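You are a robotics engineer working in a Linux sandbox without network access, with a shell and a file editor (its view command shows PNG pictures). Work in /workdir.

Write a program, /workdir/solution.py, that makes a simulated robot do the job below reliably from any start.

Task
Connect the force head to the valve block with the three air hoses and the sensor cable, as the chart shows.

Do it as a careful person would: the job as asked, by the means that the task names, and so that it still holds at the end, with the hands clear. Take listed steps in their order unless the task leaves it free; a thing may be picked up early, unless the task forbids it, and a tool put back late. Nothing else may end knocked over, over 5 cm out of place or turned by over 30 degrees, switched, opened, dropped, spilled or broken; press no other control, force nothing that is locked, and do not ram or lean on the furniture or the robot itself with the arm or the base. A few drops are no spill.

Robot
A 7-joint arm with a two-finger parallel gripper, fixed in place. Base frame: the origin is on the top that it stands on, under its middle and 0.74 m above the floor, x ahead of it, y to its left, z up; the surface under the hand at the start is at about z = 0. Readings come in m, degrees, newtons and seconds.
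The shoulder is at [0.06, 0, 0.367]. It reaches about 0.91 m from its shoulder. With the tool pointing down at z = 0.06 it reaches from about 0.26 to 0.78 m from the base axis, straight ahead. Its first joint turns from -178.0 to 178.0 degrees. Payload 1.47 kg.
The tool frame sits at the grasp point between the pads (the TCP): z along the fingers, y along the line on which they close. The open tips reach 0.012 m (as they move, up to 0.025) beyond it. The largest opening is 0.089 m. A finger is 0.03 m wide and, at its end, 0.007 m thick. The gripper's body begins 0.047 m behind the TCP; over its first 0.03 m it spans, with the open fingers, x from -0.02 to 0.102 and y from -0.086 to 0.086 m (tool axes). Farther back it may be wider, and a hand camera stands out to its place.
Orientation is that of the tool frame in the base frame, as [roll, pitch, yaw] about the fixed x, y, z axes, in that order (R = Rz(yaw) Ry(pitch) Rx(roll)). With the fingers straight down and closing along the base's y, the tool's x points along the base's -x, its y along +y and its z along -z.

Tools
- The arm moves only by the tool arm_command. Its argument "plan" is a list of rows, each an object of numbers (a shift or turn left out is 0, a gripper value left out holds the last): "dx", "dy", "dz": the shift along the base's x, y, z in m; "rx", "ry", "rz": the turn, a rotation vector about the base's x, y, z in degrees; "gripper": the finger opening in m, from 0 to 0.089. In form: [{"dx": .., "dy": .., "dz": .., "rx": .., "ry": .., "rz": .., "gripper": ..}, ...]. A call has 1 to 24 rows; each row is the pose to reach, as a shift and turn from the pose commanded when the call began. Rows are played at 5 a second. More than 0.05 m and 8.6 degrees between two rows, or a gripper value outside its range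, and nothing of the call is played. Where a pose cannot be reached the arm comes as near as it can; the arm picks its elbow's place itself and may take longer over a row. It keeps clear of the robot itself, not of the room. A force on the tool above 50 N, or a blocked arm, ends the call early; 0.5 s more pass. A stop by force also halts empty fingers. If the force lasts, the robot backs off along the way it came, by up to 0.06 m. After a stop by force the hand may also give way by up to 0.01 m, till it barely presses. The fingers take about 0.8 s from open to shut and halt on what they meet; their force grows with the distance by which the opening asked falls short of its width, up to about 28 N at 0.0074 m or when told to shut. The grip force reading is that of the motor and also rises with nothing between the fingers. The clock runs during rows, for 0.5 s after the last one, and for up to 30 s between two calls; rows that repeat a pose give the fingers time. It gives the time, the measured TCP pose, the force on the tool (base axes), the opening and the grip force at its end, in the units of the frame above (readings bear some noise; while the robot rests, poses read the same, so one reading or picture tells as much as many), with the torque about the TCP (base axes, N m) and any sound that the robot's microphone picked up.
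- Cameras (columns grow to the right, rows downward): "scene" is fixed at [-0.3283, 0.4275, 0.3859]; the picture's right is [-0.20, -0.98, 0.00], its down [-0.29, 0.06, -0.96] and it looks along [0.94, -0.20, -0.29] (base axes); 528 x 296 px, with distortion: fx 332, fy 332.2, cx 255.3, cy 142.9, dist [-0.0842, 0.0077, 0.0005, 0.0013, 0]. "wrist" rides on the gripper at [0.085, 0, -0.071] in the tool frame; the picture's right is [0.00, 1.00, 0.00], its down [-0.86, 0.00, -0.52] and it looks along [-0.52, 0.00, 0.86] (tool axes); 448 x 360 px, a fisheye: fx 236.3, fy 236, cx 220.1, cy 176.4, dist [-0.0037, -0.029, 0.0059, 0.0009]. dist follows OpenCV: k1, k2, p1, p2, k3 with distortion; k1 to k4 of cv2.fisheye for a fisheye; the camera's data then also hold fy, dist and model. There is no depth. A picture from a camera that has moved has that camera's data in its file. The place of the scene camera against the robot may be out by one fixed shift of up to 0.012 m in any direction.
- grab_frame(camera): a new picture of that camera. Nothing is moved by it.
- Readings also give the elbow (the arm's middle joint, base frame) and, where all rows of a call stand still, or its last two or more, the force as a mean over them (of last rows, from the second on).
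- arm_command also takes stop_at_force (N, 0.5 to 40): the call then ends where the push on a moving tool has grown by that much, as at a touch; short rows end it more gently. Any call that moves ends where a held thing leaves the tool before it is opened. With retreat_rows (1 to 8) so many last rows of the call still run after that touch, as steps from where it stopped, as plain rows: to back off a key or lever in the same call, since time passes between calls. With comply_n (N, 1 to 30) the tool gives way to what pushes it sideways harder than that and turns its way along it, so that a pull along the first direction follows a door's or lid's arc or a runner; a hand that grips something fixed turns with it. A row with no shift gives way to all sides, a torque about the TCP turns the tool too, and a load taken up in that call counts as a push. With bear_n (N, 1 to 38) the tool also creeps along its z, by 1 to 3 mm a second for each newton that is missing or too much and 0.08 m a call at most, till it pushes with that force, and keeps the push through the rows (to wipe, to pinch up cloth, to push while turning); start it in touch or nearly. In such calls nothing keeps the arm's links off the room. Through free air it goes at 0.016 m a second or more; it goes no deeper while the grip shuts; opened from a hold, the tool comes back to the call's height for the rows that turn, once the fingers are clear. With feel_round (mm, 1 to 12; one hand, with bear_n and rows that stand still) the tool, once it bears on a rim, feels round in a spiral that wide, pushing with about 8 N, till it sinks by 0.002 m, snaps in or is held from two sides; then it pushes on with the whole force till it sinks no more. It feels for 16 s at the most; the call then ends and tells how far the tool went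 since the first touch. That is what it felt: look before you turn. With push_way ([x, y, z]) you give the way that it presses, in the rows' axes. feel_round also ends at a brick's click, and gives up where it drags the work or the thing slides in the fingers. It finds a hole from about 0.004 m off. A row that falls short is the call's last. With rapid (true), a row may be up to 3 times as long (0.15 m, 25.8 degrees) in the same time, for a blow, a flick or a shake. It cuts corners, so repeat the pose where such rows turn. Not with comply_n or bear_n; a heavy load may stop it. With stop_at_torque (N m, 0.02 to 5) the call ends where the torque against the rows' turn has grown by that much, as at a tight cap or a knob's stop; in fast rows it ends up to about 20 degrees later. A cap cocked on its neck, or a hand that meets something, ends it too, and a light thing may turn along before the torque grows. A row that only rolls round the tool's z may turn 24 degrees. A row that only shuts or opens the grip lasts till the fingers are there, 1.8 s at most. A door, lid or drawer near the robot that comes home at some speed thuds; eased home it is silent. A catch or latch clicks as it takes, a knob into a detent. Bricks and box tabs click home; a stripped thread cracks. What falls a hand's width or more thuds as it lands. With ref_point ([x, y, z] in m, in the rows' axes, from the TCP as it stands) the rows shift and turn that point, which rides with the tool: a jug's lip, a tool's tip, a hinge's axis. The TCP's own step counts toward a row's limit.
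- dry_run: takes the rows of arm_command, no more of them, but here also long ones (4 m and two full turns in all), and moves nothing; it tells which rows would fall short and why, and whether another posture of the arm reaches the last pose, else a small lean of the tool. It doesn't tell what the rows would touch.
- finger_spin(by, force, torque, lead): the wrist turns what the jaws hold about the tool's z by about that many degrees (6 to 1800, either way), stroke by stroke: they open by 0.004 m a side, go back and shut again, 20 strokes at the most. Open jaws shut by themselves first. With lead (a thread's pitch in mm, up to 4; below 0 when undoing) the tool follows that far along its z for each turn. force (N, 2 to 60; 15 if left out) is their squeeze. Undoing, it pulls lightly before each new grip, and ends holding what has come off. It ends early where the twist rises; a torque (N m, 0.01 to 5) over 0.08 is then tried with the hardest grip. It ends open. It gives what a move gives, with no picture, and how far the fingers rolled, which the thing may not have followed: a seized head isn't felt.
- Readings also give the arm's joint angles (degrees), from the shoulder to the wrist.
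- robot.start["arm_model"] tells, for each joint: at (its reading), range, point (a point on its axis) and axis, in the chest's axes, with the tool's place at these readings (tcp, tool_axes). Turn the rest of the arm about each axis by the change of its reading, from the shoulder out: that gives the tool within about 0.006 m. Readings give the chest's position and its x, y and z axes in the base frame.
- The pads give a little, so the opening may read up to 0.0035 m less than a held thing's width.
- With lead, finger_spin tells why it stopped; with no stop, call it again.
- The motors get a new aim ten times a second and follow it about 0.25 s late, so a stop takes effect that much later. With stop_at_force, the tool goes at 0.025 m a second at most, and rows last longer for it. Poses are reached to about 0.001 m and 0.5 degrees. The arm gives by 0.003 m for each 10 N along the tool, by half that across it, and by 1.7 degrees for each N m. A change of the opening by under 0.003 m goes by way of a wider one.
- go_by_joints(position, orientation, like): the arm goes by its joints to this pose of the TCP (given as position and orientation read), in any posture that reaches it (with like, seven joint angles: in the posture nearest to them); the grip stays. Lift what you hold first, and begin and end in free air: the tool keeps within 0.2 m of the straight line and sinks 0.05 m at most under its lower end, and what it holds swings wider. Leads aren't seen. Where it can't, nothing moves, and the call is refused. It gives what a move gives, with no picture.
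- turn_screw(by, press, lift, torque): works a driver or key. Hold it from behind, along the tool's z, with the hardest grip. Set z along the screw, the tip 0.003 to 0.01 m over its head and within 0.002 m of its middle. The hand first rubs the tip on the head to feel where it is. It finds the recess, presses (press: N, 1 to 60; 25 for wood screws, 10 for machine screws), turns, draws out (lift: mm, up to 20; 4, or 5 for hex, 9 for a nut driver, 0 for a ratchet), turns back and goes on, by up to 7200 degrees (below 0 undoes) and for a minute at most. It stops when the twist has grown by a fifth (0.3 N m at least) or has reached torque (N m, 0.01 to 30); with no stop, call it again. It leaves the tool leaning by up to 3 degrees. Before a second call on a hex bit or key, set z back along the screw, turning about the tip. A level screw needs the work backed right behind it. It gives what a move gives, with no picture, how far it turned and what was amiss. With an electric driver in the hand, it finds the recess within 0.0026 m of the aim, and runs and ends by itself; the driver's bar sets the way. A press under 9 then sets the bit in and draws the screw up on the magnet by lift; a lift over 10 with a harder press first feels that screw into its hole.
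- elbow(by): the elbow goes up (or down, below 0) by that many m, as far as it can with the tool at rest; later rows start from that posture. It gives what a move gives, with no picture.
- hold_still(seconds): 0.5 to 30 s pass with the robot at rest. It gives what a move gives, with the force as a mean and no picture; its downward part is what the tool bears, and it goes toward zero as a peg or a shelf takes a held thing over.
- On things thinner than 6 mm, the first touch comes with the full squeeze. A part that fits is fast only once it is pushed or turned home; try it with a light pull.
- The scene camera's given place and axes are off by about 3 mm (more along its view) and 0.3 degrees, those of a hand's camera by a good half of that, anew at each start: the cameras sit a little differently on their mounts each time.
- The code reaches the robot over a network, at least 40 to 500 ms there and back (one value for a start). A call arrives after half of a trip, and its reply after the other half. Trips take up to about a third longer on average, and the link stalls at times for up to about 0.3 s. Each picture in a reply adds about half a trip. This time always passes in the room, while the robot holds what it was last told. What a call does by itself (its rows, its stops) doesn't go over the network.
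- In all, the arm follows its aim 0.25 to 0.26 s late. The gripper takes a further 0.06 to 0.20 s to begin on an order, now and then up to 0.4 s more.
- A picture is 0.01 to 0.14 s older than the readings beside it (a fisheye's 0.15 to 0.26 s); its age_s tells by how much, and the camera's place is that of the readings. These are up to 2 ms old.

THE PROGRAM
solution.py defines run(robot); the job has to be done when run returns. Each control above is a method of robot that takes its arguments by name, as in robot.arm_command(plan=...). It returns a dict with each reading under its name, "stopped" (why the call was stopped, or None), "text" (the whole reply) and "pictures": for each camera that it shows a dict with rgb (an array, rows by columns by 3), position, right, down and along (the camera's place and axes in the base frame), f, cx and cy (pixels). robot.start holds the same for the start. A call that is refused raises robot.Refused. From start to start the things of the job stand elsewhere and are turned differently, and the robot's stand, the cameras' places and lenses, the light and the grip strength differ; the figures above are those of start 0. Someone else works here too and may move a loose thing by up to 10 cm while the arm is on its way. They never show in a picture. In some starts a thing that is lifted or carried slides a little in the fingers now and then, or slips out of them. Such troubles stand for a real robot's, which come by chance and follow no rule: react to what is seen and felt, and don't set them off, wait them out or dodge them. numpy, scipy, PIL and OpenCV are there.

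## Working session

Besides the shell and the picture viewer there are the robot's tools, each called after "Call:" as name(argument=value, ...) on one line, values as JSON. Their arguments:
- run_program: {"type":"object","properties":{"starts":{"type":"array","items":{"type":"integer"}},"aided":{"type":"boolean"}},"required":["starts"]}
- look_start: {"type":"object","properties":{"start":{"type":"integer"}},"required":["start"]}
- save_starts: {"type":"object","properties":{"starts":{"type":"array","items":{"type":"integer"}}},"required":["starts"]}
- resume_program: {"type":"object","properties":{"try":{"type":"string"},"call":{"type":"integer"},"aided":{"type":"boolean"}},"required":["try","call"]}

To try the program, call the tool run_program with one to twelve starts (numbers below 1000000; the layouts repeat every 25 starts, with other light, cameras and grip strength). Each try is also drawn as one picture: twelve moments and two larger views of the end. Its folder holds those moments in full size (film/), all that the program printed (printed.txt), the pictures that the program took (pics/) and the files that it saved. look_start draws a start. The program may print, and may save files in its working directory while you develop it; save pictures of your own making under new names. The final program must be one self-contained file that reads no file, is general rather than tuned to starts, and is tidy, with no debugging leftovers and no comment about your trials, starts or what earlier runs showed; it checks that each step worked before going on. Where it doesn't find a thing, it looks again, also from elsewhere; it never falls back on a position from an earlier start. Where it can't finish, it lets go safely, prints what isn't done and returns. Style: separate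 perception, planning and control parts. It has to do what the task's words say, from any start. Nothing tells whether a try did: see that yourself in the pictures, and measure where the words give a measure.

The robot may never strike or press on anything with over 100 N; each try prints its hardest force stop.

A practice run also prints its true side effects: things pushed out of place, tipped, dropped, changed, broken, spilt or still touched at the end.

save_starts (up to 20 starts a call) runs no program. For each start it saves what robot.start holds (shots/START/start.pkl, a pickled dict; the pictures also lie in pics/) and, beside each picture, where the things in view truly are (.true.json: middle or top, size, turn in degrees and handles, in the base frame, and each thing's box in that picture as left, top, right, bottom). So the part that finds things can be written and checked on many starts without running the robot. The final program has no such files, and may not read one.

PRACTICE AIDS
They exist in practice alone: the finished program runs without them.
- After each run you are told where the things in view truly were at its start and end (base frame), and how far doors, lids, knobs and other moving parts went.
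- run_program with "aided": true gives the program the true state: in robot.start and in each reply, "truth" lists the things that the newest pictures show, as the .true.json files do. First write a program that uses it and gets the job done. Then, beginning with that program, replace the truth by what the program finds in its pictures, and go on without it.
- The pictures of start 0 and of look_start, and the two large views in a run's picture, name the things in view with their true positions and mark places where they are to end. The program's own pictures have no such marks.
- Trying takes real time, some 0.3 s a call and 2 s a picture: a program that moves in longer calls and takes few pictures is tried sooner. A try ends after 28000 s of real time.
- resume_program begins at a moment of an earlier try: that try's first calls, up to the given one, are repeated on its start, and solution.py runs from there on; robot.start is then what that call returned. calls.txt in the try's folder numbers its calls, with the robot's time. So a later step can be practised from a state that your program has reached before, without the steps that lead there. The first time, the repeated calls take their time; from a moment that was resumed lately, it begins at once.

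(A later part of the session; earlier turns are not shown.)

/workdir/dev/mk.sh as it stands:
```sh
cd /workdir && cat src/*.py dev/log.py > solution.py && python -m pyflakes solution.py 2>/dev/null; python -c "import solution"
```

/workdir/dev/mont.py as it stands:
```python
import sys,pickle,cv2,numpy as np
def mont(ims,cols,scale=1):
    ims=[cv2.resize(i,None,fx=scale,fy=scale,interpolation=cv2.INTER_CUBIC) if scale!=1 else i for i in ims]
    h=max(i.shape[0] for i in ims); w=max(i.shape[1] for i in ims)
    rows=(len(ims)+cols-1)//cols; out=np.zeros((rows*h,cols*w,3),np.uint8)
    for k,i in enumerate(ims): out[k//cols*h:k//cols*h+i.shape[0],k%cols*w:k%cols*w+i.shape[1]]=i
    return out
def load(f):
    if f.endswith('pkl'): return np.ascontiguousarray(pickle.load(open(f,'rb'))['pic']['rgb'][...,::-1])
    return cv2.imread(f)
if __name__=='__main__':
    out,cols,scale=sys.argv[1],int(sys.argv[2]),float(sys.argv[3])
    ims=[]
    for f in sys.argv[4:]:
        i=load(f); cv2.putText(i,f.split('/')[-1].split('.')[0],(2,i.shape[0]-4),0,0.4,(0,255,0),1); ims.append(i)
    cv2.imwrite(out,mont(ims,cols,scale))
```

```bash
cd /workdir && cat src/40_arm.py src/50_job.py
```

```text
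# ============================================================================
# Control
# ============================================================================

# What the opening reads on a plug and on a hose, and forces in newtons.
PLUG_WIDTHS, HOSE_WIDTHS = (0.012, 0.0172), (0.0012, 0.0075)
FEEL_FORCE, PUSH_FORCE, PULL_FORCE = 12, 29, 7


class Trouble(Exception):
    """A step did not work; the hand has to let go and look again."""


class Arm:
    """Moves the tool between poses and keeps track of the pose last commanded.

    `latched` is set by the snap of a plug going home and cleared by the pop of one coming out.
    """

    ROW_SHIFT, ROW_TURN, MOST_ROWS = 0.035, 8.0, 24

    def __init__(self, robot):
        self.robot = robot
        self.reading = robot.start
        self.mount = np.zeros(6)
        self.latched = False
        self.pose = Pose(np.zeros(3), 0.0)
        self.pose = self.measured

    @property
    def measured(self):
        axes = Rotation.from_euler("xyz", self.reading["orientation"], degrees=True).as_matrix()
        turn = Rotation.from_matrix(axes @ np.diag([-1.0, 1.0, -1.0]))
        heading, roll, pitch = turn.as_euler("ZXY", degrees=True)
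        return Pose(np.array(self.reading["position"], float), wrap(heading, self.pose.heading), -pitch, roll)

    @property
    def force(self):
        return np.array(self.reading.get("mean force", self.reading["wrist_force"]), float)

    @property
    def width(self):
        return self.reading["width"]

    def _row(self, pose, opening):
        turn = Rotation.from_matrix(pose.axes @ self.pose.axes.T).as_rotvec(degrees=True)
        row = dict(zip(("dx", "dy", "dz", "rx", "ry", "rz"),
                       map(float, np.r_[pose.position - self.pose.position, turn])))
        if opening is not None:
            row["gripper"] = float(opening)
        return row

    def _steps(self, goals, row_shift):
        steps, last = [], self.pose
        for goal in goals:
            turn = np.linalg.norm([goal.heading - last.heading, goal.tilt - last.tilt,
                                   goal.roll - last.roll])
            count = int(np.ceil(max(np.linalg.norm(goal.position - last.position) / row_shift,
                                    turn / self.ROW_TURN, 1)))
            steps += [last.toward(goal, k / count) for k in range(1, count + 1)]
            last = goal
        return steps

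    def _play(self, steps, opening=None, **options):
        """One call.  Returns whether it ran to its end."""
        corners = np.array([pose.position for pose in (self.pose, *steps)])
        self.reading = self.robot.arm_command(
            plan=[self._row(step, opening) for step in steps], **options)
        text, heard = self.reading["text"], str(self.reading.get("heard"))
        if "snap" in heard or "pop" in heard:
            self.latched = heard.rfind("snap") > heard.rfind("pop")
        stopped = self.reading["stopped"] or ("stop_at_force" in options and "out of reach" in text)
        self.pose = self.measured if stopped or "commanded pose is now the measured" in text else steps[-1]
        if "commanded pose now lies on the row's line" in text:
            path = np.linspace(corners[:-1], corners[1:], 30).reshape(-1, 3)
            self.pose = self.pose.at(path[np.argmin(np.linalg.norm(path - self.pose.position, axis=1))])
        return not stopped

    def _follow(self, steps, opening=None, **options):
        """As many calls as the steps need, none of which turns by half a turn.  Whether all ran."""
        while steps:
            count = self.MOST_ROWS
            while abs(steps[:count][-1].heading - self.pose.heading) > 170:
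                count -= 1
            if not self._play(steps[:count], opening, **options):
                return False
            steps = steps[count:]
        return True

    def move(self, *goals, opening=None, rest=0, row_shift=ROW_SHIFT):
        """Go through free air by way of the goals, then stand still for `rest` rows."""
        if not self._follow(self._steps(goals, row_shift) + [goals[-1]] * rest, opening):
            raise Trouble("a move was stopped: " + str(self.reading["stopped"]))
        reached = self.measured
        miss = np.linalg.norm(reached.position - self.pose.position)
        if miss > 0.012 or (rest > 1 and (miss > 0.0035 or np.abs(reached.axes - self.pose.axes).max() > 0.02)):
            self.pose = reached
        if miss > 0.012:
            raise Trouble("the arm fell short of a pose")

    def creep(self, *goals, force, row_shift=0.005):
        """Go slowly by way of the goals till the push grows by `force`; True if that ended it."""
        return not self._follow(self._steps(goals, row_shift), stop_at_force=force)

    def grip(self, opening):
        self._play([self.pose] * 3, opening)
        return self.width

    def unfold(self, pose):
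        """Go to a pose by the joints, elbow up and with the wrist's range around it."""
        bearing = heading_of(pose.position - SHOULDER)
        posture = [bearing, -10, 0, 115, 0, 70, bearing - pose.heading - 180]
        orientation = Rotation.from_matrix(pose.axes).as_euler("xyz", degrees=True)
        self.reading = self.robot.go_by_joints(position=pose.position.tolist(),
                                               orientation=orientation.tolist(), like=posture)
        self.pose = pose
        if self.reading["stopped"]:
            self.pose = self.measured

    def centre_elbow(self):
        """Undo the elbow's drift to one side, which would shorten the reach toward the base."""
        if abs(self.reading["joint angles"][2]) > 10:
            self.unfold(self.pose)

    def look(self, *route, opening=None):
        """Go by way of the route, come to rest, and take a picture with the hand's camera."""
        if route:
            self.move(*route, opening=opening, rest=3)
        tool = self.measured
        fingers = [tool.position + part @ tool.axes.T for part in hand_parts(self.width)[:4]]
        return View(self.robot.grab_frame(camera="wrist")["pictures"]["wrist"], self.mount, fingers)


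class Job:
    """Surveys the bench, then connects one plug after another."""

    ATTEMPTS, ROUNDS = 8, 3

    def __init__(self, robot):
        self.robot = robot
        self.arm = Arm(robot)
        self.bench = None
        self.ports = []
        self.loose = set()
        self.taken_from = None

    # ---- Survey ------------------------------------------------------------

    def survey(self):
        arm = self.arm
        arm.move(arm.pose.raised_to(PARK.position[2]), arm.pose.at(PARK.position), opening=WIDE_OPEN)
        arm.unfold(PARK)
        self.bench = self._measure_blocks()
        self.ports = ports_of(self.bench, self._read_wiring())

    def _measure_blocks(self):
        for pose in SEARCH_POSES:
            views = [self.arm.look(pose)]
            blocks = find_blocks(views[0])
            if blocks:
                views += [self.arm.look(pose) for pose in calibration_poses(Bench(blocks))]
                blocks, mount, rings = calibrate(views, blocks)
                if min(rings) >= 8:
                    self.arm.mount = mount
                    return Bench([Block(level(block.centre, SOCKET_HEIGHT), block.inward) for block in blocks])
        raise Trouble("the two blocks were not found")

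    def _read_wiring(self):
        for attempt in range(3):
            labels = [read_labels(self.arm.look(label_pose(block, attempt)), block)
                      for block in self.bench.blocks]
            route = chart_route(self.bench, attempt)
            chart = read_chart(self.arm.look(*route))
            self.arm.move(route[0])
            wiring = match_wiring(chart, labels) if chart and all(labels) else None
            if wiring:
                return wiring
        raise Trouble("the chart could not be read")

    # ---- One block ---------------------------------------------------------

    def fill_block(self, side):
        """Look at the table, do one step, and so on till this block's ports are filled."""
        records = {port: Record() for port in self.ports if port.side == side}
        fruitless, laid_ready = 0, None
        while ports := [port for port, record in records.items()
                        if port not in self.bench.filled and record.attempts < self.ATTEMPTS]:
            step = next_step(self._find_ends(ports, fruitless), records, laid_ready)
            if not step:
                if (fruitless := fruitless + 1) == 3:
                    return
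                continue
            LOG('plan', step.port.colour, step.port.side, 'aside' * step.aside, step.grasp, step.rest)
            worked = self._try(step.port, self._relay if step.rest else self._connect, step)
            if step.port in self.loose:
                self.inspect([step.port])
            laid_ready = step.port if worked and step.rest and not step.aside else None
            if worked and step.rest:
                records[step.port].laid.append(step.plug_place)
            elif step.port not in self.bench.filled:
                records[step.port].failed.append(step.grasp)

    def _find_ends(self, ports, attempt):
        """Sightings of these ports' loose ends, from as many views as it takes."""
        sightings = {}
        for count, pose in enumerate(table_poses(self.bench, ports[0].side, attempt)):
            unsure = [port for port in ports if port not in sightings or (count < 2 and not sightings[port].end.plug)]
            if unsure:
                table = TableMap(self._look_from(pose), self.bench)
                for port in unsure:
                    sighting = sight(port, table)
                    if sighting and (sighting.end.plug or port not in sightings):
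                        sightings[port] = sighting
        return list(sightings.values())

    def _look_from(self, pose):
        arm = self.arm
        view = arm.look(arm.pose.raised_to(max(arm.pose.position[2], TRAVEL_HEIGHT)), pose, opening=WIDE_OPEN)
        if pose.position[2] > TRAVEL_HEIGHT:
            arm.centre_elbow()
        return view

    def _try(self, port, action, *arguments):
        """Do something for a port and let go afterward.  Returns whether it worked."""
        try:
            action(*arguments)
            return True
        except (Trouble, self.robot.Refused) as trouble:
            print(f"Trouble with {port}: {trouble}.")
            return False
        finally:
            self.let_go()

    # ---- Taking a lead -----------------------------------------------------

    def _aim_at(self, grasp, port):
        """Look from above a grip till the hand stands right over it.  Returns the grip as seen."""
        for _ in range(3):
            table = TableMap(self.arm.look(grasp.pose.raised_to(0.15), opening=grasp.opening), self.bench)
            before, grasp = grasp, seen_again(grasp, table, port)
            LOG('seen', grasp, grasp and Crowding(table, port.colour).cost(grasp), self.arm.reading['joint angles'])
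            if not grasp:
                raise Trouble("it cannot be taken where it was seen")
            if np.linalg.norm(grasp.place - before.place) < 0.006 and abs(grasp.facing - before.facing) < 12:
                break
        return grasp

    def _come_down(self, grasp):
        """Set the open fingers on the table, astride the lead."""
        arm, landing = self.arm, grasp.landing
        arm.move(landing.raised_to(CARRY_HEIGHT), landing.shifted(0.025 * UP))
        if not arm.creep(landing.shifted(0.005 * UP), force=5):
            arm.creep(landing if grasp.shallow else landing.shifted(-0.004 * UP), force=3, row_shift=0.0015)
        height = arm.measured.position[2]
        LOG('down', (height - landing.position[2]) * 1000, landing.tilt, arm.force)
        if height > landing.position[2] + (0.004 if grasp.on_plug and not grasp.shallow else 0.0025):
            raise Trouble("the fingers came down on something")
        if not grasp.run_in:
            arm.move(landing.raised_to(height + 0.0007), rest=1)
            return
        for lift in (0.0007 if grasp.shallow else 0.0016, 0.003):
            arm.move(arm.pose.raised_to(height + lift), rest=1)
            if not arm.creep(grasp.pose.raised_to(height + lift), force=8):
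                return
        raise Trouble("the fingers caught on something")

    def _close(self, least, most):
        width = self.arm.grip(0.0)
        LOG('grip', self.arm.measured.position, width)
        if not least < width < most:
            raise Trouble("the fingers did not close on it alone")

    def _take_plug(self, grasp, colour):
        """Close the fingers on the right part of the plug between them.  Returns it as held.

        A plug that has been pushed along may be wedged against another, which the fingers then part from it.
        """
        arm, ahead = self.arm, direction(grasp.facing)
        for _ in range(3):
            view, tool = arm.look(arm.pose), arm.measured
            expected = plug_under(colour, tool.fingertips, grasp.facing)
            plug = plug_between_fingers(view, expected, on_table=True)
            LOG('astride', (plug.tip - expected.tip) @ ahead * 1000, plug.pitch, plug.score)
            if plug.score < 0.05:
                plug = expected
            slide = (plug.middle - expected.middle) @ ahead
            if slide < -0.01 and can_take(self.bench, arm.pose, PARTING_OPENING, -0.004):
                arm.grip(PARTING_OPENING)
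                arm.grip(grasp.opening)
            if abs(slide) > 0.002 and can_take(self.bench, arm.pose.shifted(slide * ahead), grasp.opening, -0.005):
                arm.creep(arm.pose.shifted(slide * ahead), force=8)
            if abs(slide) < 0.007:
                self._close(*PLUG_WIDTHS)
                held = Plug(colour, np.zeros(3), tool.heading, plug.pitch)
                return replace(held, tip=expected.middle + slide * ahead + BODY_MIDDLE * held.axis).resting()
        raise Trouble("the plug did not come to lie between the fingers")

    def _take(self, step):
        """Take hold of a lead by a step's grip.  Returns the plug as held, if that is what is gripped."""
        grasp = self._aim_at(step.grasp, step.port)
        self._come_down(grasp)
        plug = self._take_plug(grasp, step.port.colour) if grasp.on_plug else self._close(*HOSE_WIDTHS)
        self.taken_from = self.arm.pose
        return plug

    def _relay(self, step):
        """Take a lead, carry it to its resting place and lay it out, plug first."""
        arm = self.arm
        self._take(step)
        for high in (True, False):
            caught = arm.creep(*relay_route(self.bench, arm.pose, step, high), force=8, row_shift=0.02)
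            LOG('carried', high, caught, arm.pose, arm.force, arm.width, is_buried(step.grasp, step.sighting))
            if arm.width < HOSE_WIDTHS[0]:
                raise Trouble("the lead slipped out")
            if not caught:
                return self._set_down(step.rest.pose)
        raise Trouble("the lead caught on something")

    # ---- Plugging in -------------------------------------------------------

    def _connect(self, step):
        """Take a plug, carry it to its port, see and feel how it then sits in the fingers; put it in."""
        arm, port = self.arm, step.port
        plug, tool = self._take(step), arm.measured
        ready = pose_at_port(port, tool, plug, 0.022).shifted(0.05 * UP)
        arm.move(*carry_route(self.bench, arm.pose, ready), row_shift=0.025)
        view = arm.look(ready)
        expected, tool = carried(plug, tool, arm.measured), arm.measured
        plug = plug_between_fingers(view, expected, on_table=False)
        LOG('held', (plug.tip - expected.tip) * 1000, plug.pitch, plug.heading - expected.heading, plug.score, arm.width, arm.reading['joint angles'])
        if arm.width < PLUG_WIDTHS[0] or plug.score < 0.05:
            raise Trouble("the plug has slipped in the fingers")
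        plug = plug_as_felt(plug, expected, view, self._shortfall(plug, tool, port))
        LOG('out', ((plug.tip - tool.fingertips) @ plug.axis - FINGER_HALF_WIDTH) * 1000)
        if not fit_to_insert(plug, tool):
            raise Trouble("the plug sits badly in the fingers")
        if not self._insert(plug, tool, port):
            self.loose.add(port)
        self.bench.filled.add(port)
        self.taken_from = None

    def _shortfall(self, plug, tool, port):
        """Touch the block above the socket with the held plug.  Returns how much later than expected it touched."""
        arm, inward = self.arm, direction(port.inward)
        start = pose_at_port(port, tool, plug, 0.008).shifted(0.017 * UP)
        if arm.creep(start, force=10) or not arm.creep(start.shifted(0.0235 * inward), force=4, row_shift=0.001):
            raise Trouble("the plug has slipped in the fingers")
        touch = carried(plug, tool, arm.measured).tip
        LOG('short', (touch - port.mouth) @ inward * 1000, arm.force @ inward, arm.width)
        arm.move(arm.pose.shifted(-0.007 * inward))
        return (touch - port.mouth) @ inward

    def _insert(self, plug, tool, port):
        """Feel for the socket with the plug, held as by `tool`, and push it in.  Returns whether it latched."""
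        arm, inward = self.arm, direction(port.inward)

        def depth():
            return (carried(plug, tool, arm.measured).tip - port.mouth) @ inward
        for offset in search_offsets(port):
            start = pose_at_port(port, tool, plug, 0.007).shifted(offset)
            if arm.creep(start, start, force=15):
                break
            arm.latched = False
            self._push(inward, FEEL_FORCE)
            if 0.0012 < depth() < 0.0045:
                # The nose has stuck in the socket's mouth, which has drawn it toward the middle.
                arm.move(arm.measured)
                self._push(inward, FEEL_FORCE)
            LOG('felt', depth() * 1000, (carried(plug, tool, arm.measured).tip - port.mouth) * 1000)
            if depth() > 0.0045:
                self._push(inward, PUSH_FORCE)
                LOG('pushed', depth(), arm.latched, (carried(plug, tool, arm.measured).tip - port.mouth) * 1000, arm.pose.tilt)
            if arm.latched and self._bears_a_pull(inward):
                return True
            if depth() > 0.007:
                if self._is_in_socket(port):
                    return False
                break
        raise Trouble("the plug did not go into its socket")

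    def _push(self, way, force):
        """Push till the force is reached, and ease off."""
        if not self.arm.creep(self.arm.pose.shifted(0.055 * way), force=force, row_shift=0.0023):
            self.arm.move(self.arm.measured)

    def _bears_a_pull(self, inward):
        """Try a plug with a light pull, unless the hand pulls on it already."""
        arm = self.arm
        return (arm.force @ inward > 2.0
                or arm.creep(arm.pose.shifted(-0.018 * inward), force=PULL_FORCE, row_shift=0.001)) and arm.latched

    def _is_in_socket(self, port):
        """Whether the socket keeps the held plug from going sideways, as its rim would not."""
        arm = self.arm
        held = arm.creep(arm.pose.shifted(0.006 * direction(port.inward + 90)), force=5, row_shift=0.0008)
        LOG('note', 'in socket', held, arm.force)
        return held

    def _reseat(self, port, proud, station):
        """Take hold of a plug that is in its socket but not home, and push it on."""
        arm, pose = self.arm, pose_round_plug(port, proud, station)
        arm.move(pose.raised_to(TRAVEL_HEIGHT), pose.raised_to(CARRY_HEIGHT), opening=PLUG_OPENING, rest=2)
        if arm.creep(pose, force=6):
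            raise Trouble("the fingers came down on something")
        if arm.grip(0.0) < HOSE_WIDTHS[0]:
            raise Trouble("the fingers closed on nothing")
        arm.latched = False
        self._push(direction(port.inward), PUSH_FORCE)
        LOG('note', 'reseat', proud, station, arm.width, arm.latched)
        if arm.latched:
            self.loose.discard(port)

    # ---- Letting go --------------------------------------------------------

    def _set_down(self, pose):
        self.arm.creep(pose.shifted(0.004 * UP), force=4)
        self.taken_from = None

    def let_go(self):
        """Put back what the hand still holds, open it and lift it clear."""
        arm, origin = self.arm, self.taken_from
        if origin and arm.width > 0.001:
            clear = out_front(self.bench, arm.pose)
            if not arm.creep(clear, *carry_route(self.bench, clear, origin), origin.raised_to(CARRY_HEIGHT),
                             force=10, row_shift=0.02):
                self._set_down(origin)
        self.taken_from = None
        if arm.pose.position[2] < 0.14:
            arm.grip(min(max(arm.width, PLUG_OPENING), WIDE_OPEN))
            try:
                arm.move(arm.pose.raised_to(0.16), row_shift=0.02)
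            except Trouble:
                arm.creep(arm.pose.raised_to(0.16).shifted(0.03 * self.bench.outward), force=15)

    # ---- The whole job -----------------------------------------------------

    def _stand_offs(self, ports):
        """How far these ports' plugs stand proud; those that no view shows there are left out."""
        found = {}
        for side, block in zip((-1, 1), self.bench.blocks):
            for pose in inspection_poses(block):
                if unseen := [port for port in ports if port.side == side and port not in found]:
                    view = self._look_from(pose)
                    found.update({port: proud for port in unseen if (proud := stand_off(view, port)) is not None})
        return found

    def inspect(self, ports):
        """Look at these ports: push home the plugs that are loose or stand proud, and forget those that are gone.

        A plug that stays silent under all the pushes is taken to be home if it looks so.
        """
        for station in (GRIP_STATION, BOOT_STATION, BOOT_STATION, None):
            found = self._stand_offs(ports)
            self.bench.filled -= set(ports) - set(found)
            self.loose &= self.bench.filled if station else self.bench.filled - set(ports)
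            self.loose |= {port for port in found if found[port] > 0.0016}
            ports = [port for port in found if port in self.loose]
            for port in ports if station else []:
                self._try(port, self._reseat, port, found[port], station)

    def undone(self):
        return [port for port in self.ports if port not in self.bench.filled or port in self.loose]

    def connect_all(self):
        """All near ends go in first, so that no lead can be pushed off the table afterward."""
        stages = (lambda: self.fill_block(-1), lambda: self.fill_block(1), lambda: self.inspect(list(self.bench.filled)))
        overview = table_poses(self.bench, 0)[1]
        for _ in range(self.ROUNDS):
            for stage in stages:
                try:
                    stage()
                except (Trouble, self.robot.Refused) as trouble:
                    print(f"Trouble on the way: {trouble}.")
                    self.let_go()
                    self.arm.unfold(overview)
            if not self.undone():
                break
        self.arm.move(self.arm.pose.raised_to(TRAVEL_HEIGHT), overview)


def run(robot):
    job = Job(robot)
    try:
        job.survey()
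        job.connect_all()
    except (Trouble, robot.Refused) as trouble:
        print("Stopped:", trouble)
        job.let_go()
    if not job.ports:
        print("Not done: no lead is connected.")
    elif job.undone():
        print("Not done:", "; ".join(map(str, job.undone())))
    else:
        print("Done: all four leads are connected as the chart shows.")
```

```bash
cd /workdir && sh dev/mk.sh && cat dev/log.py
```

```text
import pickle
_STATE = {'robot': None, 'n': 0, 'arm': None}
def _fmt(x):
    if isinstance(x, Grasp): return 'G(%.3f %.3f t%.0f h%.0f st%.3f f%.0f r%.0f)' % (*x.place[:2], x.pose.tilt, x.heading, x.station, x.facing, x.run_in*1000) + ('shallow' if x.shallow else '') + ('R' if x.roll else '')
    if isinstance(x, Pose): return '%.3f %.3f %.3f h%.0f' % (*x.position, x.heading)
    if isinstance(x, Plug): return 'Plug(%s h%.1f s%.2f)' % (_fmt(x.point(0.026)), x.heading, x.score)
    if isinstance(x, (float, np.floating)): return '%.4f' % x if abs(x) < 0.1 else '%.2f' % x
    if isinstance(x, (np.ndarray, list)): return '[' + ' '.join(map(_fmt, x)) + ']'
    return str(x)
def LOG(*a):
    arm = _STATE['arm']
    open('log.txt', 'a').write('t%.0f v%d ' % (arm.reading['time_s'], _STATE['n']) + ' '.join(map(_fmt, a)) + '\n')
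_print = print
def print(*a):
    LOG('!!', *a); _print(*a)
_init = Arm.__init__
def _init2(self, robot):
    _init(self, robot); _STATE['arm'] = self
Arm.__init__ = _init2
_look = Arm.look
def _look2(self, *route, **k):
    v = _look(self, *route, **k); _STATE['n'] += 1
    job = _STATE.get('job'); b = job.bench if job else None
    pickle.dump(dict(mount=self.mount, width=self.width, tool=vars(self.measured), q=self.reading['joint angles'],
                     blocks=b and [vars(x) for x in b.blocks], filled=b and [vars(p) for p in b.filled]), open('v%03d.pkl' % _STATE['n'], 'wb'))
    return v
Arm.look = _look2
_jinit = Job.__init__
def _jinit2(self, robot):
    _jinit(self, robot); _STATE['job'] = self
Job.__init__ = _jinit2
_play0 = Arm._play
def _play2(self, steps, opening=None, **o):
    r = _play0(self, steps, opening, **o)
    open('replies.txt', 'a').write('--- %s %s %s\n%s\n' % (_fmt(steps[-1]), opening, o, self.reading['text']))
    return r
Arm._play = _play2
```

Call:
run_program(starts=[724,735,731,733,739,725,726,727,728,729,730,732])

```text
start 724: the program ran to its end; ended at 584 s after 261 calls; force stops 0; side effects: none; picture: runs/049_start724/film.png
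truly, at the start (base frame, m): red air hose middle [0.378, 0.348, 0.004]; red coupling middle [0.635, 0.365, 0.007], turned 90.0 degrees; red coupling middle [0.12, 0.331, 0.007], turned 89.0 degrees; blue air hose middle [0.372, 0.229, 0.004]; blue coupling middle [0.629, 0.239, 0.007], turned 89.0 degrees; blue coupling middle [0.114, 0.219, 0.007], turned 88.0 degrees; yellow sensor cable middle [0.583, 0.26, 0.003]; yellow connector middle [0.841, 0.238, 0.007], turned 83.0 degrees; yellow connector middle [0.326, 0.282, 0.007], turned 83.0 degrees; black air hose middle [0.469, 0.177, 0.004]; black coupling middle [0.726, 0.204, 0.007], turned 92.0 degrees; black coupling middle [0.212, 0.151, 0.007], turned 92.0 degrees
truly, at the end (base frame, m): red air hose middle [0.474, 0.243, 0.034]; red coupling middle [0.589, 0.117, 0.055], turned 172.0 degrees; red coupling middle [0.361, 0.117, 0.055], turned 77.0 degrees; blue air hose middle [0.496, 0.216, 0.034]; blue coupling middle [0.673, 0.117, 0.055], turned 175.0 degrees; blue coupling middle [0.319, 0.117, 0.055], turned 52.0 degrees; yellow sensor cable middle [0.472, 0.249, 0.029]; yellow connector middle [0.547, 0.117, 0.055], turned -180.0 degrees; yellow connector middle [0.403, 0.117, 0.055], turned 166.0 degrees; black air hose middle [0.453, 0.217, 0.037]; black coupling middle [0.63, 0.117, 0.055], turned 3.0 degrees; black coupling middle [0.277, 0.117, 0.055], turned 0.0 degrees
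Done: all four leads are connected as the chart shows.

start 735: the program ran to its end; ended at 757 s after 337 calls; force stops 0; side effects: none; picture: runs/049_start735/film.png
truly, at the start (base frame, m): red air hose middle [0.557, 0.308, 0.004]; red coupling middle [0.815, 0.325, 0.007], turned 90.0 degrees; red coupling middle [0.3, 0.292, 0.007], turned 89.0 degrees; blue air hose middle [0.382, 0.239, 0.004]; blue coupling middle [0.639, 0.228, 0.008], turned 174.0 degrees; blue coupling middle [0.124, 0.239, 0.007], turned 85.0 degrees; yellow sensor cable middle [0.552, 0.228, 0.003]; yellow connector middle [0.804, 0.284, 0.007], turned 97.0 degrees; yellow connector middle [0.3, 0.174, 0.007], turned 95.0 degrees; black air hose middle [0.415, 0.131, 0.004]; black coupling middle [0.672, 0.152, 0.007], turned 90.0 degrees; black coupling middle [0.157, 0.11, 0.007], turned 90.0 degrees
truly, at the end (base frame, m): red air hose middle [0.475, 0.244, 0.038]; red coupling middle [0.589, 0.118, 0.055], turned 160.0 degrees; red coupling middle [0.361, 0.117, 0.055], turned 69.0 degrees; blue air hose middle [0.494, 0.218, 0.035]; blue coupling middle [0.672, 0.117, 0.055], turned 180.0 degrees; blue coupling middle [0.319, 0.117, 0.055], turned 116.0 degrees; yellow sensor cable middle [0.481, 0.246, 0.028]; yellow connector middle [0.547, 0.117, 0.055], turned 179.0 degrees; yellow connector middle [0.403, 0.117, 0.055], turned 37.0 degrees; black air hose middle [0.455, 0.218, 0.039]; black coupling middle [0.631, 0.117, 0.055], turned -179.0 degrees; black coupling middle [0.277, 0.117, 0.055], turned 179.0 degrees
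Trouble with the black lead's plug on the near block: the fingers came down on something.
Done: all four leads are connected as the chart shows.

start 731: the program ran to its end; ended at 647 s after 272 calls; force stops 0; side effects: none; picture: runs/049_start731/film.png
truly, at the start (base frame, m): red air hose middle [0.441, 0.364, 0.004]; red coupling middle [0.698, 0.345, 0.007], turned 82.0 degrees; red coupling middle [0.184, 0.384, 0.007], turned 81.0 degrees; blue air hose middle [0.465, 0.287, 0.004]; blue coupling middle [0.722, 0.304, 0.007], turned 90.0 degrees; blue coupling middle [0.207, 0.268, 0.007], turned 89.0 degrees; yellow sensor cable middle [0.469, 0.145, 0.003]; yellow connector middle [0.726, 0.129, 0.007], turned 85.0 degrees; yellow connector middle [0.211, 0.162, 0.007], turned 85.0 degrees; black air hose middle [0.566, 0.241, 0.004]; black coupling middle [0.821, 0.281, 0.007], turned 95.0 degrees; black coupling middle [0.311, 0.202, 0.007], turned 94.0 degrees
truly, at the end (base frame, m): red air hose middle [0.475, 0.243, 0.034]; red coupling middle [0.589, 0.117, 0.055], turned 169.0 degrees; red coupling middle [0.361, 0.117, 0.055], turned 114.0 degrees; blue air hose middle [0.496, 0.217, 0.036]; blue coupling middle [0.672, 0.117, 0.055], turned 159.0 degrees; blue coupling middle [0.319, 0.117, 0.055], turned 65.0 degrees; yellow sensor cable middle [0.47, 0.249, 0.029]; yellow connector middle [0.547, 0.117, 0.055], turned 179.0 degrees; yellow connector middle [0.403, 0.118, 0.055], turned -46.0 degrees; black air hose middle [0.453, 0.216, 0.032]; black coupling middle [0.63, 0.117, 0.055], turned 168.0 degrees; black coupling middle [0.277, 0.117, 0.055], turned 89.0 degrees
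Done: all four leads are connected as the chart shows.

start 733: the program ran to its end; ended at 594 s after 285 calls; force stops 0; side effects: none; picture: runs/049_start733/film.png
truly, at the start (base frame, m): red air hose middle [0.365, 0.435, 0.004]; red coupling middle [0.571, 0.59, 0.007], turned 123.0 degrees; red coupling middle [0.159, 0.28, 0.007], turned 123.0 degrees; blue air hose middle [0.399, 0.383, 0.004]; blue coupling middle [0.613, 0.527, 0.008], turned 42.0 degrees; blue coupling middle [0.187, 0.236, 0.007], turned 115.0 degrees; yellow sensor cable middle [0.415, 0.263, 0.003]; yellow connector middle [0.552, 0.481, 0.013], turned 106.0 degrees; yellow connector middle [0.28, 0.043, 0.007], turned 146.0 degrees; black air hose middle [0.45, 0.296, 0.005]; black coupling middle [0.635, 0.476, 0.007], turned 124.0 degrees; black coupling middle [0.267, 0.115, 0.007], turned 140.0 degrees
truly, at the end (base frame, m): red air hose middle [0.376, 0.295, 0.032]; red coupling middle [0.546, 0.287, 0.055], turned -124.0 degrees; red coupling middle [0.384, 0.126, 0.055], turned 121.0 degrees; blue air hose middle [0.411, 0.292, 0.034]; blue coupling middle [0.605, 0.346, 0.055], turned -128.0 degrees; blue coupling middle [0.355, 0.097, 0.054], turned 126.0 degrees; yellow sensor cable middle [0.369, 0.296, 0.027]; yellow connector middle [0.516, 0.257, 0.055], turned -52.0 degrees; yellow connector middle [0.414, 0.156, 0.055], turned 46.0 degrees; black air hose middle [0.381, 0.261, 0.03]; black coupling middle [0.575, 0.317, 0.055], turned -117.0 degrees; black coupling middle [0.325, 0.067, 0.054], turned 109.0 degrees
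Done: all four leads are connected as the chart shows.

start 739: the program ran to its end; ended at 908 s after 378 calls; force stops 0; side effects: none; picture: runs/049_start739/film.png
truly, at the start (base frame, m): red air hose middle [0.398, 0.332, 0.004]; red coupling middle [0.654, 0.37, 0.007], turned 95.0 degrees; red coupling middle [0.143, 0.294, 0.007], turned 94.0 degrees; blue air hose middle [0.353, 0.191, 0.005]; blue coupling middle [0.606, 0.142, 0.008], turned 164.0 degrees; blue coupling middle [0.097, 0.229, 0.007], turned 72.0 degrees; yellow sensor cable middle [0.563, 0.166, 0.003]; yellow connector middle [0.821, 0.182, 0.007], turned 94.0 degrees; yellow connector middle [0.306, 0.147, 0.007], turned 94.0 degrees; black air hose middle [0.556, 0.282, 0.004]; black coupling middle [0.814, 0.277, 0.007], turned 85.0 degrees; black coupling middle [0.298, 0.286, 0.007], turned 85.0 degrees
truly, at the end (base frame, m): red air hose middle [0.465, 0.243, 0.035]; red coupling middle [0.589, 0.117, 0.055], turned -115.0 degrees; red coupling middle [0.361, 0.118, 0.055], turned 31.0 degrees; blue air hose middle [0.495, 0.218, 0.037]; blue coupling middle [0.672, 0.117, 0.055], turned 2.0 degrees; blue coupling middle [0.319, 0.117, 0.055], turned -1.0 degrees; yellow sensor cable middle [0.469, 0.244, 0.033]; yellow connector middle [0.547, 0.117, 0.055], turned 179.0 degrees; yellow connector middle [0.403, 0.117, 0.055], turned -179.0 degrees; black air hose middle [0.46, 0.216, 0.035]; black coupling middle [0.63, 0.117, 0.055], turned -9.0 degrees; black coupling middle [0.278, 0.117, 0.055], turned 107.0 degrees
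Trouble with the yellow lead's plug on the near block: the fingers did not close on it alone.
Trouble with the yellow lead's plug on the near block: the fingers came down on something.
Trouble with the yellow lead's plug on the near block: the fingers came down on something.
Trouble with the yellow lead's plug on the near block: the fingers came down on something.
Trouble with the yellow lead's plug on the near block: the fingers came down on something.
Trouble with the yellow lead's plug on the near block: the fingers came down on something.
Trouble with the yellow lead's plug on the near block: the fingers came down on something.
Done: all four leads are connected as the chart shows.

start 725: the program ran to its end; ended at 485 s after 243 calls; force stops 0; side effects: none; picture: runs/049_start725/film.png
truly, at the start (base frame, m): red air hose middle [0.571, 0.324, 0.004]; red coupling middle [0.828, 0.303, 0.007], turned 82.0 degrees; red coupling middle [0.313, 0.345, 0.007], turned 81.0 degrees; blue air hose middle [0.453, 0.208, 0.005]; blue coupling middle [0.705, 0.16, 0.007], turned 84.0 degrees; blue coupling middle [0.206, 0.279, 0.007], turned 75.0 degrees; yellow sensor cable middle [0.565, 0.245, 0.004]; yellow connector middle [0.823, 0.248, 0.007], turned 88.0 degrees; yellow connector middle [0.307, 0.238, 0.008], turned -176.0 degrees; black air hose middle [0.421, 0.212, 0.004]; black coupling middle [0.677, 0.227, 0.007], turned 84.0 degrees; black coupling middle [0.164, 0.194, 0.007], turned 84.0 degrees
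truly, at the end (base frame, m): red air hose middle [0.475, 0.242, 0.029]; red coupling middle [0.589, 0.117, 0.055], turned 77.0 degrees; red coupling middle [0.361, 0.117, 0.055], turned 93.0 degrees; blue air hose middle [0.492, 0.213, 0.028]; blue coupling middle [0.631, 0.117, 0.055], turned -168.0 degrees; blue coupling middle [0.319, 0.117, 0.055], turned 80.0 degrees; yellow sensor cable middle [0.473, 0.249, 0.029]; yellow connector middle [0.547, 0.117, 0.055], turned 59.0 degrees; yellow connector middle [0.403, 0.117, 0.055], turned -60.0 degrees; black air hose middle [0.474, 0.202, 0.036]; black coupling middle [0.672, 0.117, 0.055], turned 135.0 degrees; black coupling middle [0.278, 0.117, 0.055], turned 63.0 degrees
Done: all four leads are connected as the chart shows.

start 726: the program ran to its end; ended at 608 s after 273 calls; force stops 1, the hardest at 50 N; side effects: none; picture: runs/049_start726/film.png
truly, at the start (base frame, m): red air hose middle [0.466, 0.37, 0.004]; red coupling middle [0.724, 0.383, 0.007], turned 89.0 degrees; red coupling middle [0.209, 0.358, 0.007], turned 88.0 degrees; blue air hose middle [0.448, 0.301, 0.004]; blue coupling middle [0.705, 0.308, 0.007], turned 88.0 degrees; blue coupling middle [0.19, 0.293, 0.007], turned 87.0 degrees; yellow sensor cable middle [0.558, 0.233, 0.003]; yellow connector middle [0.815, 0.215, 0.007], turned 84.0 degrees; yellow connector middle [0.301, 0.252, 0.007], turned 84.0 degrees; black air hose middle [0.412, 0.182, 0.004]; black coupling middle [0.668, 0.213, 0.007], turned 92.0 degrees; black coupling middle [0.156, 0.153, 0.007], turned 92.0 degrees
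truly, at the end (base frame, m): red air hose middle [0.475, 0.243, 0.033]; red coupling middle [0.589, 0.117, 0.055], turned 33.0 degrees; red coupling middle [0.361, 0.117, 0.055], turned 48.0 degrees; blue air hose middle [0.496, 0.216, 0.035]; blue coupling middle [0.673, 0.117, 0.055], turned -25.0 degrees; blue coupling middle [0.319, 0.117, 0.055], turned 65.0 degrees; yellow sensor cable middle [0.476, 0.249, 0.028]; yellow connector middle [0.547, 0.117, 0.055], turned 70.0 degrees; yellow connector middle [0.403, 0.117, 0.055], turned 28.0 degrees; black air hose middle [0.454, 0.215, 0.031]; black coupling middle [0.631, 0.117, 0.055], turned -12.0 degrees; black coupling middle [0.277, 0.117, 0.055], turned 72.0 degrees
Trouble with the black lead's plug on the far block: a move was stopped: stopped in row 11: the held thing left the tool; the commanded pose is now the measured one.
Done: all four leads are connected as the chart shows.

start 727: the program ran to its end; ended at 611 s after 262 calls; force stops 0; side effects: none; picture: runs/049_start727/film.png
truly, at the start (base frame, m): red air hose middle [0.556, 0.331, 0.004]; red coupling middle [0.813, 0.306, 0.007], turned 82.0 degrees; red coupling middle [0.299, 0.352, 0.007], turned 88.0 degrees; blue air hose middle [0.535, 0.322, 0.005]; blue coupling middle [0.791, 0.353, 0.007], turned 104.0 degrees; blue coupling middle [0.279, 0.299, 0.007], turned 83.0 degrees; yellow sensor cable middle [0.406, 0.247, 0.003]; yellow connector middle [0.664, 0.242, 0.007], turned 87.0 degrees; yellow connector middle [0.148, 0.254, 0.007], turned 87.0 degrees; black air hose middle [0.499, 0.191, 0.004]; black coupling middle [0.753, 0.235, 0.007], turned 95.0 degrees; black coupling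 middle [0.245, 0.147, 0.007], turned 95.0 degrees
truly, at the end (base frame, m): red air hose middle [0.476, 0.244, 0.037]; red coupling middle [0.589, 0.117, 0.055], turned 176.0 degrees; red coupling middle [0.361, 0.117, 0.055], turned 102.0 degrees; blue air hose middle [0.497, 0.218, 0.043]; blue coupling middle [0.672, 0.117, 0.056], turned 123.0 degrees; blue coupling middle [0.319, 0.117, 0.055], turned 42.0 degrees; yellow sensor cable middle [0.469, 0.249, 0.033]; yellow connector middle [0.547, 0.117, 0.055], turned 179.0 degrees; yellow connector middle [0.403, 0.117, 0.055], turned -177.0 degrees; black air hose middle [0.454, 0.218, 0.035]; black coupling middle [0.63, 0.117, 0.055], turned -179.0 degrees; black coupling middle [0.277, 0.117, 0.055], turned 179.0 degrees
Done: all four leads are connected as the chart shows.

start 728: the program ran to its end; ended at 631 s after 286 calls; force stops 0; side effects: none; picture: runs/049_start728/film.png
truly, at the start (base frame, m): red air hose middle [0.41, 0.352, 0.005]; red coupling middle [0.668, 0.354, 0.008], turned 178.0 degrees; red coupling middle [0.152, 0.342, 0.007], turned 87.0 degrees; blue air hose middle [0.516, 0.338, 0.004]; blue coupling middle [0.771, 0.378, 0.007], turned 95.0 degrees; blue coupling middle [0.262, 0.296, 0.007], turned 94.0 degrees; yellow sensor cable middle [0.595, 0.202, 0.003]; yellow connector middle [0.85, 0.239, 0.007], turned 96.0 degrees; yellow connector middle [0.339, 0.165, 0.007], turned 97.0 degrees; black air hose middle [0.564, 0.272, 0.004]; black coupling middle [0.816, 0.325, 0.007], turned 98.0 degrees; black coupling middle [0.311, 0.219, 0.007], turned 98.0 degrees
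truly, at the end (base frame, m): red air hose middle [0.474, 0.243, 0.033]; red coupling middle [0.589, 0.117, 0.055], turned -50.0 degrees; red coupling middle [0.361, 0.117, 0.055], turned 17.0 degrees; blue air hose middle [0.496, 0.218, 0.046]; blue coupling middle [0.673, 0.117, 0.055], turned 56.0 degrees; blue coupling middle [0.319, 0.117, 0.055], turned 59.0 degrees; yellow sensor cable middle [0.476, 0.248, 0.025]; yellow connector middle [0.547, 0.117, 0.055], turned 179.0 degrees; yellow connector middle [0.403, 0.117, 0.055], turned 133.0 degrees; black air hose middle [0.453, 0.218, 0.037]; black coupling middle [0.63, 0.117, 0.055], turned -173.0 degrees; black coupling middle [0.277, 0.117, 0.055], turned 48.0 degrees
Trouble with the red lead's plug on the far block: the plug did not come to lie between the fingers.
Done: all four leads are connected as the chart shows.

start 729: the program ran to its end; ended at 671 s after 262 calls; force stops 0; side effects: none; picture: runs/049_start729/film.png
truly, at the start (base frame, m): red air hose middle [0.415, 0.362, 0.004]; red coupling middle [0.672, 0.353, 0.007], turned 84.0 degrees; red coupling middle [0.157, 0.371, 0.007], turned 84.0 degrees; blue air hose middle [0.567, 0.208, 0.005]; blue coupling middle [0.822, 0.244, 0.007], turned 96.0 degrees; blue coupling middle [0.313, 0.161, 0.008], turned -168.0 degrees; yellow sensor cable middle [0.385, 0.191, 0.003]; yellow connector middle [0.637, 0.135, 0.007], turned 77.0 degrees; yellow connector middle [0.134, 0.247, 0.007], turned 81.0 degrees; black air hose middle [0.489, 0.233, 0.004]; black coupling middle [0.746, 0.255, 0.007], turned 88.0 degrees; black coupling middle [0.232, 0.207, 0.008], turned -173.0 degrees
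truly, at the end (base frame, m): red air hose middle [0.477, 0.243, 0.034]; red coupling middle [0.589, 0.117, 0.055], turned 170.0 degrees; red coupling middle [0.361, 0.117, 0.055], turned 70.0 degrees; blue air hose middle [0.49, 0.216, 0.028]; blue coupling middle [0.672, 0.117, 0.055], turned -127.0 degrees; blue coupling middle [0.32, 0.117, 0.055], turned 111.0 degrees; yellow sensor cable middle [0.497, 0.225, 0.032]; yellow connector middle [0.547, 0.117, 0.055], turned -180.0 degrees; yellow connector middle [0.403, 0.117, 0.055], turned -179.0 degrees; black air hose middle [0.458, 0.214, 0.028]; black coupling middle [0.631, 0.117, 0.055], turned -179.0 degrees; black coupling middle [0.278, 0.118, 0.055], turned 177.0 degrees
Done: all four leads are connected as the chart shows.

start 730: the program ran to its end; ended at 674 s after 272 calls; force stops 0; side effects: none; picture: runs/049_start730/film.png
truly, at the start (base frame, m): red air hose middle [0.381, 0.225, 0.004]; red coupling middle [0.639, 0.233, 0.007], turned 90.0 degrees; red coupling middle [0.123, 0.223, 0.007], turned 84.0 degrees; blue air hose middle [0.562, 0.321, 0.004]; blue coupling middle [0.82, 0.323, 0.007], turned 87.0 degrees; blue coupling middle [0.304, 0.318, 0.007], turned 86.0 degrees; yellow sensor cable middle [0.509, 0.148, 0.003]; yellow connector middle [0.251, 0.162, 0.007], turned 85.0 degrees; black air hose middle [0.592, 0.204, 0.004]; black coupling middle [0.336, 0.171, 0.007], turned 90.0 degrees
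truly, at the end (base frame, m): red air hose middle [0.475, 0.241, 0.028]; red coupling middle [0.589, 0.118, 0.055], turned 26.0 degrees; red coupling middle [0.361, 0.117, 0.055], turned 87.0 degrees; blue air hose middle [0.497, 0.222, 0.042]; blue coupling middle [0.673, 0.117, 0.055], turned -163.0 degrees; blue coupling middle [0.32, 0.117, 0.055], turned 53.0 degrees; yellow sensor cable middle [0.505, 0.237, 0.045]; yellow connector middle [0.547, 0.117, 0.055], turned -180.0 degrees; yellow connector middle [0.403, 0.117, 0.055], turned 60.0 degrees; black air hose middle [0.462, 0.215, 0.04]; black coupling middle [0.631, 0.117, 0.055], turned 180.0 degrees; black coupling middle [0.277, 0.117, 0.055], turned -180.0 degrees
Done: all four leads are connected as the chart shows.

start 732: the program ran to its end; ended at 614 s after 287 calls; force stops 0; side effects: none; picture: runs/049_start732/film.png
truly, at the start (base frame, m): red air hose middle [0.547, 0.315, 0.004]; red coupling middle [0.804, 0.286, 0.007], turned 80.0 degrees; red coupling middle [0.291, 0.345, 0.007], turned 79.0 degrees; blue air hose middle [0.541, 0.2, 0.005]; blue coupling middle [0.797, 0.217, 0.007], turned 85.0 degrees; blue coupling middle [0.287, 0.158, 0.008], turned -167.0 degrees; yellow sensor cable middle [0.384, 0.197, 0.003]; yellow connector middle [0.635, 0.153, 0.007], turned 94.0 degrees; yellow connector middle [0.133, 0.247, 0.007], turned 83.0 degrees; black air hose middle [0.458, 0.243, 0.004]; black coupling middle [0.715, 0.23, 0.007], turned 83.0 degrees; black coupling middle [0.201, 0.264, 0.007], turned 79.0 degrees
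truly, at the end (base frame, m): red air hose middle [0.476, 0.243, 0.033]; red coupling middle [0.589, 0.117, 0.055], turned 162.0 degrees; red coupling middle [0.361, 0.117, 0.055], turned 76.0 degrees; blue air hose middle [0.495, 0.215, 0.028]; blue coupling middle [0.672, 0.117, 0.055], turned -167.0 degrees; blue coupling middle [0.319, 0.117, 0.055], turned 83.0 degrees; yellow sensor cable middle [0.503, 0.224, 0.032]; yellow connector middle [0.547, 0.117, 0.055], turned -161.0 degrees; yellow connector middle [0.403, 0.117, 0.055], turned -180.0 degrees; black air hose middle [0.455, 0.217, 0.032]; black coupling middle [0.63, 0.117, 0.055], turned 165.0 degrees; black coupling middle [0.277, 0.117, 0.055], turned 71.0 degrees
Trouble with the black lead's plug on the far block: the fingers did not close on it alone.
Trouble with the black lead's plug on the far block: the fingers did not close on it alone.
Done: all four leads are connected as the chart shows.
```

```bash
cd /workdir && ls runs/049_start725/ runs/049_start725/pics | head -60; grep -v option runs/049_start725/log.txt | grep -E "plan|!!" | head -30
```

```text
runs/049_start725/:
calls.txt
film
film.png
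log.txt
pics
printed.txt
replies.txt
solution.py
v001.pkl
v002.pkl
v003.pkl
v004.pkl
v005.pkl
v006.pkl
v007.pkl
v008.pkl
v009.pkl
v010.pkl
v011.pkl
v012.pkl
v013.pkl
v014.pkl
v015.pkl
v016.pkl
v017.pkl
v018.pkl
v019.pkl
v020.pkl
v021.pkl
v022.pkl
v023.pkl
v024.pkl
v025.pkl
v026.pkl
v027.pkl
v028.pkl
v029.pkl
v030.pkl
v031.pkl
v032.pkl
v033.pkl
v034.pkl
v035.pkl
v036.pkl
v037.pkl
v038.pkl
v039.pkl
v040.pkl
v041.pkl
v042.pkl
v043.pkl
v044.pkl
v045.pkl
v046.pkl
v047.pkl

runs/049_start725/pics:
000_scene.json
000_scene.png
t38 v10 plan black -1  G(0.218 0.192 t0 h-178 st0.077 f-178 r0) G(0.266 0.202 t0 h-178 st0.077 f-178 r0)
t75 v12 plan red -1  G(0.323 0.343 t0 h-186 st0.035 f-186 r0) None
t121 v16 plan yellow -1  G(0.317 0.239 t0 h-175 st0.035 f-175 r60) None
t170 v20 plan blue -1  G(0.217 0.277 t0 h-189 st0.035 f-189 r0) None
t214 v24 plan black -1  G(0.218 0.201 t0 h-182 st0.035 f-182 r0) None
t256 v28 plan blue 1  G(0.655 0.186 t0 h-33 st0.093 f-33 r0) G(0.690 0.198 t0 h-9 st0.093 f-9 r0)
t292 v30 plan blue 1  G(0.720 0.194 t0 h-17 st0.035 f-17 r0) None
t338 v34 plan red 1  G(0.750 0.318 t20 h1 st0.035 f1 r0) None
t388 v38 plan yellow 1  G(0.738 0.267 t14 h-21 st0.035 f-21 r0) None
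t433 v42 plan black 1  G(0.670 0.238 t0 h-18 st0.035 f-18 r0) None
t485 v47 !! Done: all four leads are connected as the chart shows.
```

View /workdir/runs/049_start725/film.png

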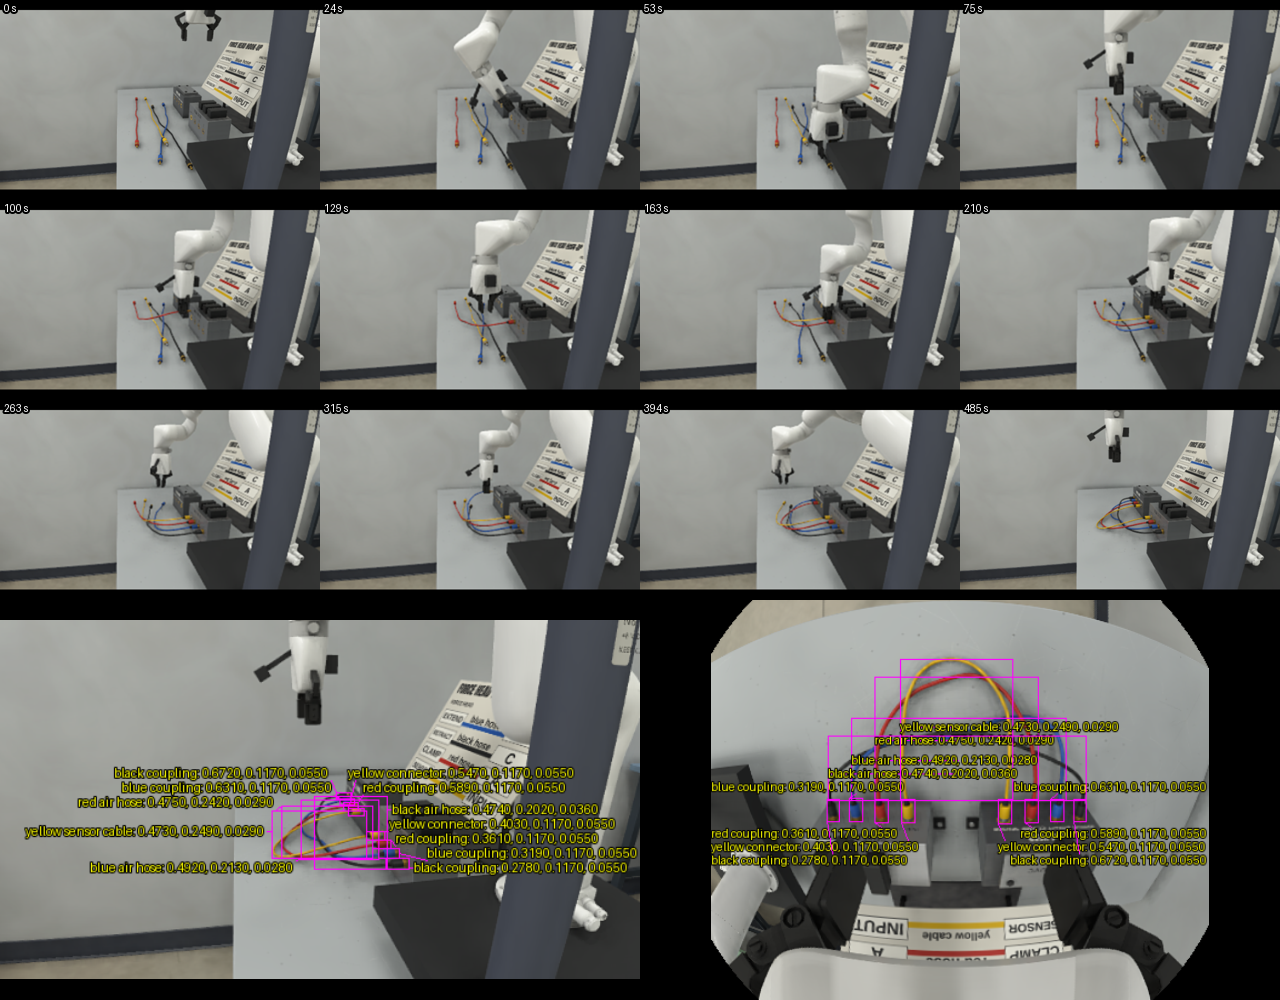

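```bash
cd /workdir && ls runs/049_start725/pics | head -30; cat dev/show.py; python dev/show.py 3 1.0 049_725:7,8,9 049_724:7,8,9
```

```text
000_scene.json
000_scene.png
000_wrist.json
000_wrist.png
005_wrist.json
005_wrist.png
007_wrist.json
007_wrist.png
010_wrist.json
010_wrist.png
012_wrist.json
012_wrist.png
015_wrist.json
015_wrist.png
017_wrist.json
017_wrist.png
020_wrist.json
020_wrist.png
022_wrist.json
022_wrist.png
025_wrist.json
025_wrist.png
029_wrist.json
029_wrist.png
033_wrist.json
033_wrist.png
047_wrist.json
047_wrist.png
052_wrist.json
052_wrist.png
# show.py cols scale run:n,n,n ...
import sys,glob,cv2
sys.path.insert(0,'/workdir/dev')
from mont import mont
ims=[]
for a in sys.argv[3:]:
    r,ns=a.split(':'); run='/workdir/runs/'+r.replace('_','_start'); F=sorted(glob.glob(f'{run}/pics/*_wrist.png'))
    for n in ns.split(','):
        i=cv2.imread(F[int(n)]); cv2.putText(i,f'{r} v{n}',(2,i.shape[0]-4),0,0.45,(0,255,0),1); ims.append(i)
cv2.imwrite('/workdir/tmp/m.png',mont(ims,int(sys.argv[1]),float(sys.argv[2])))
```

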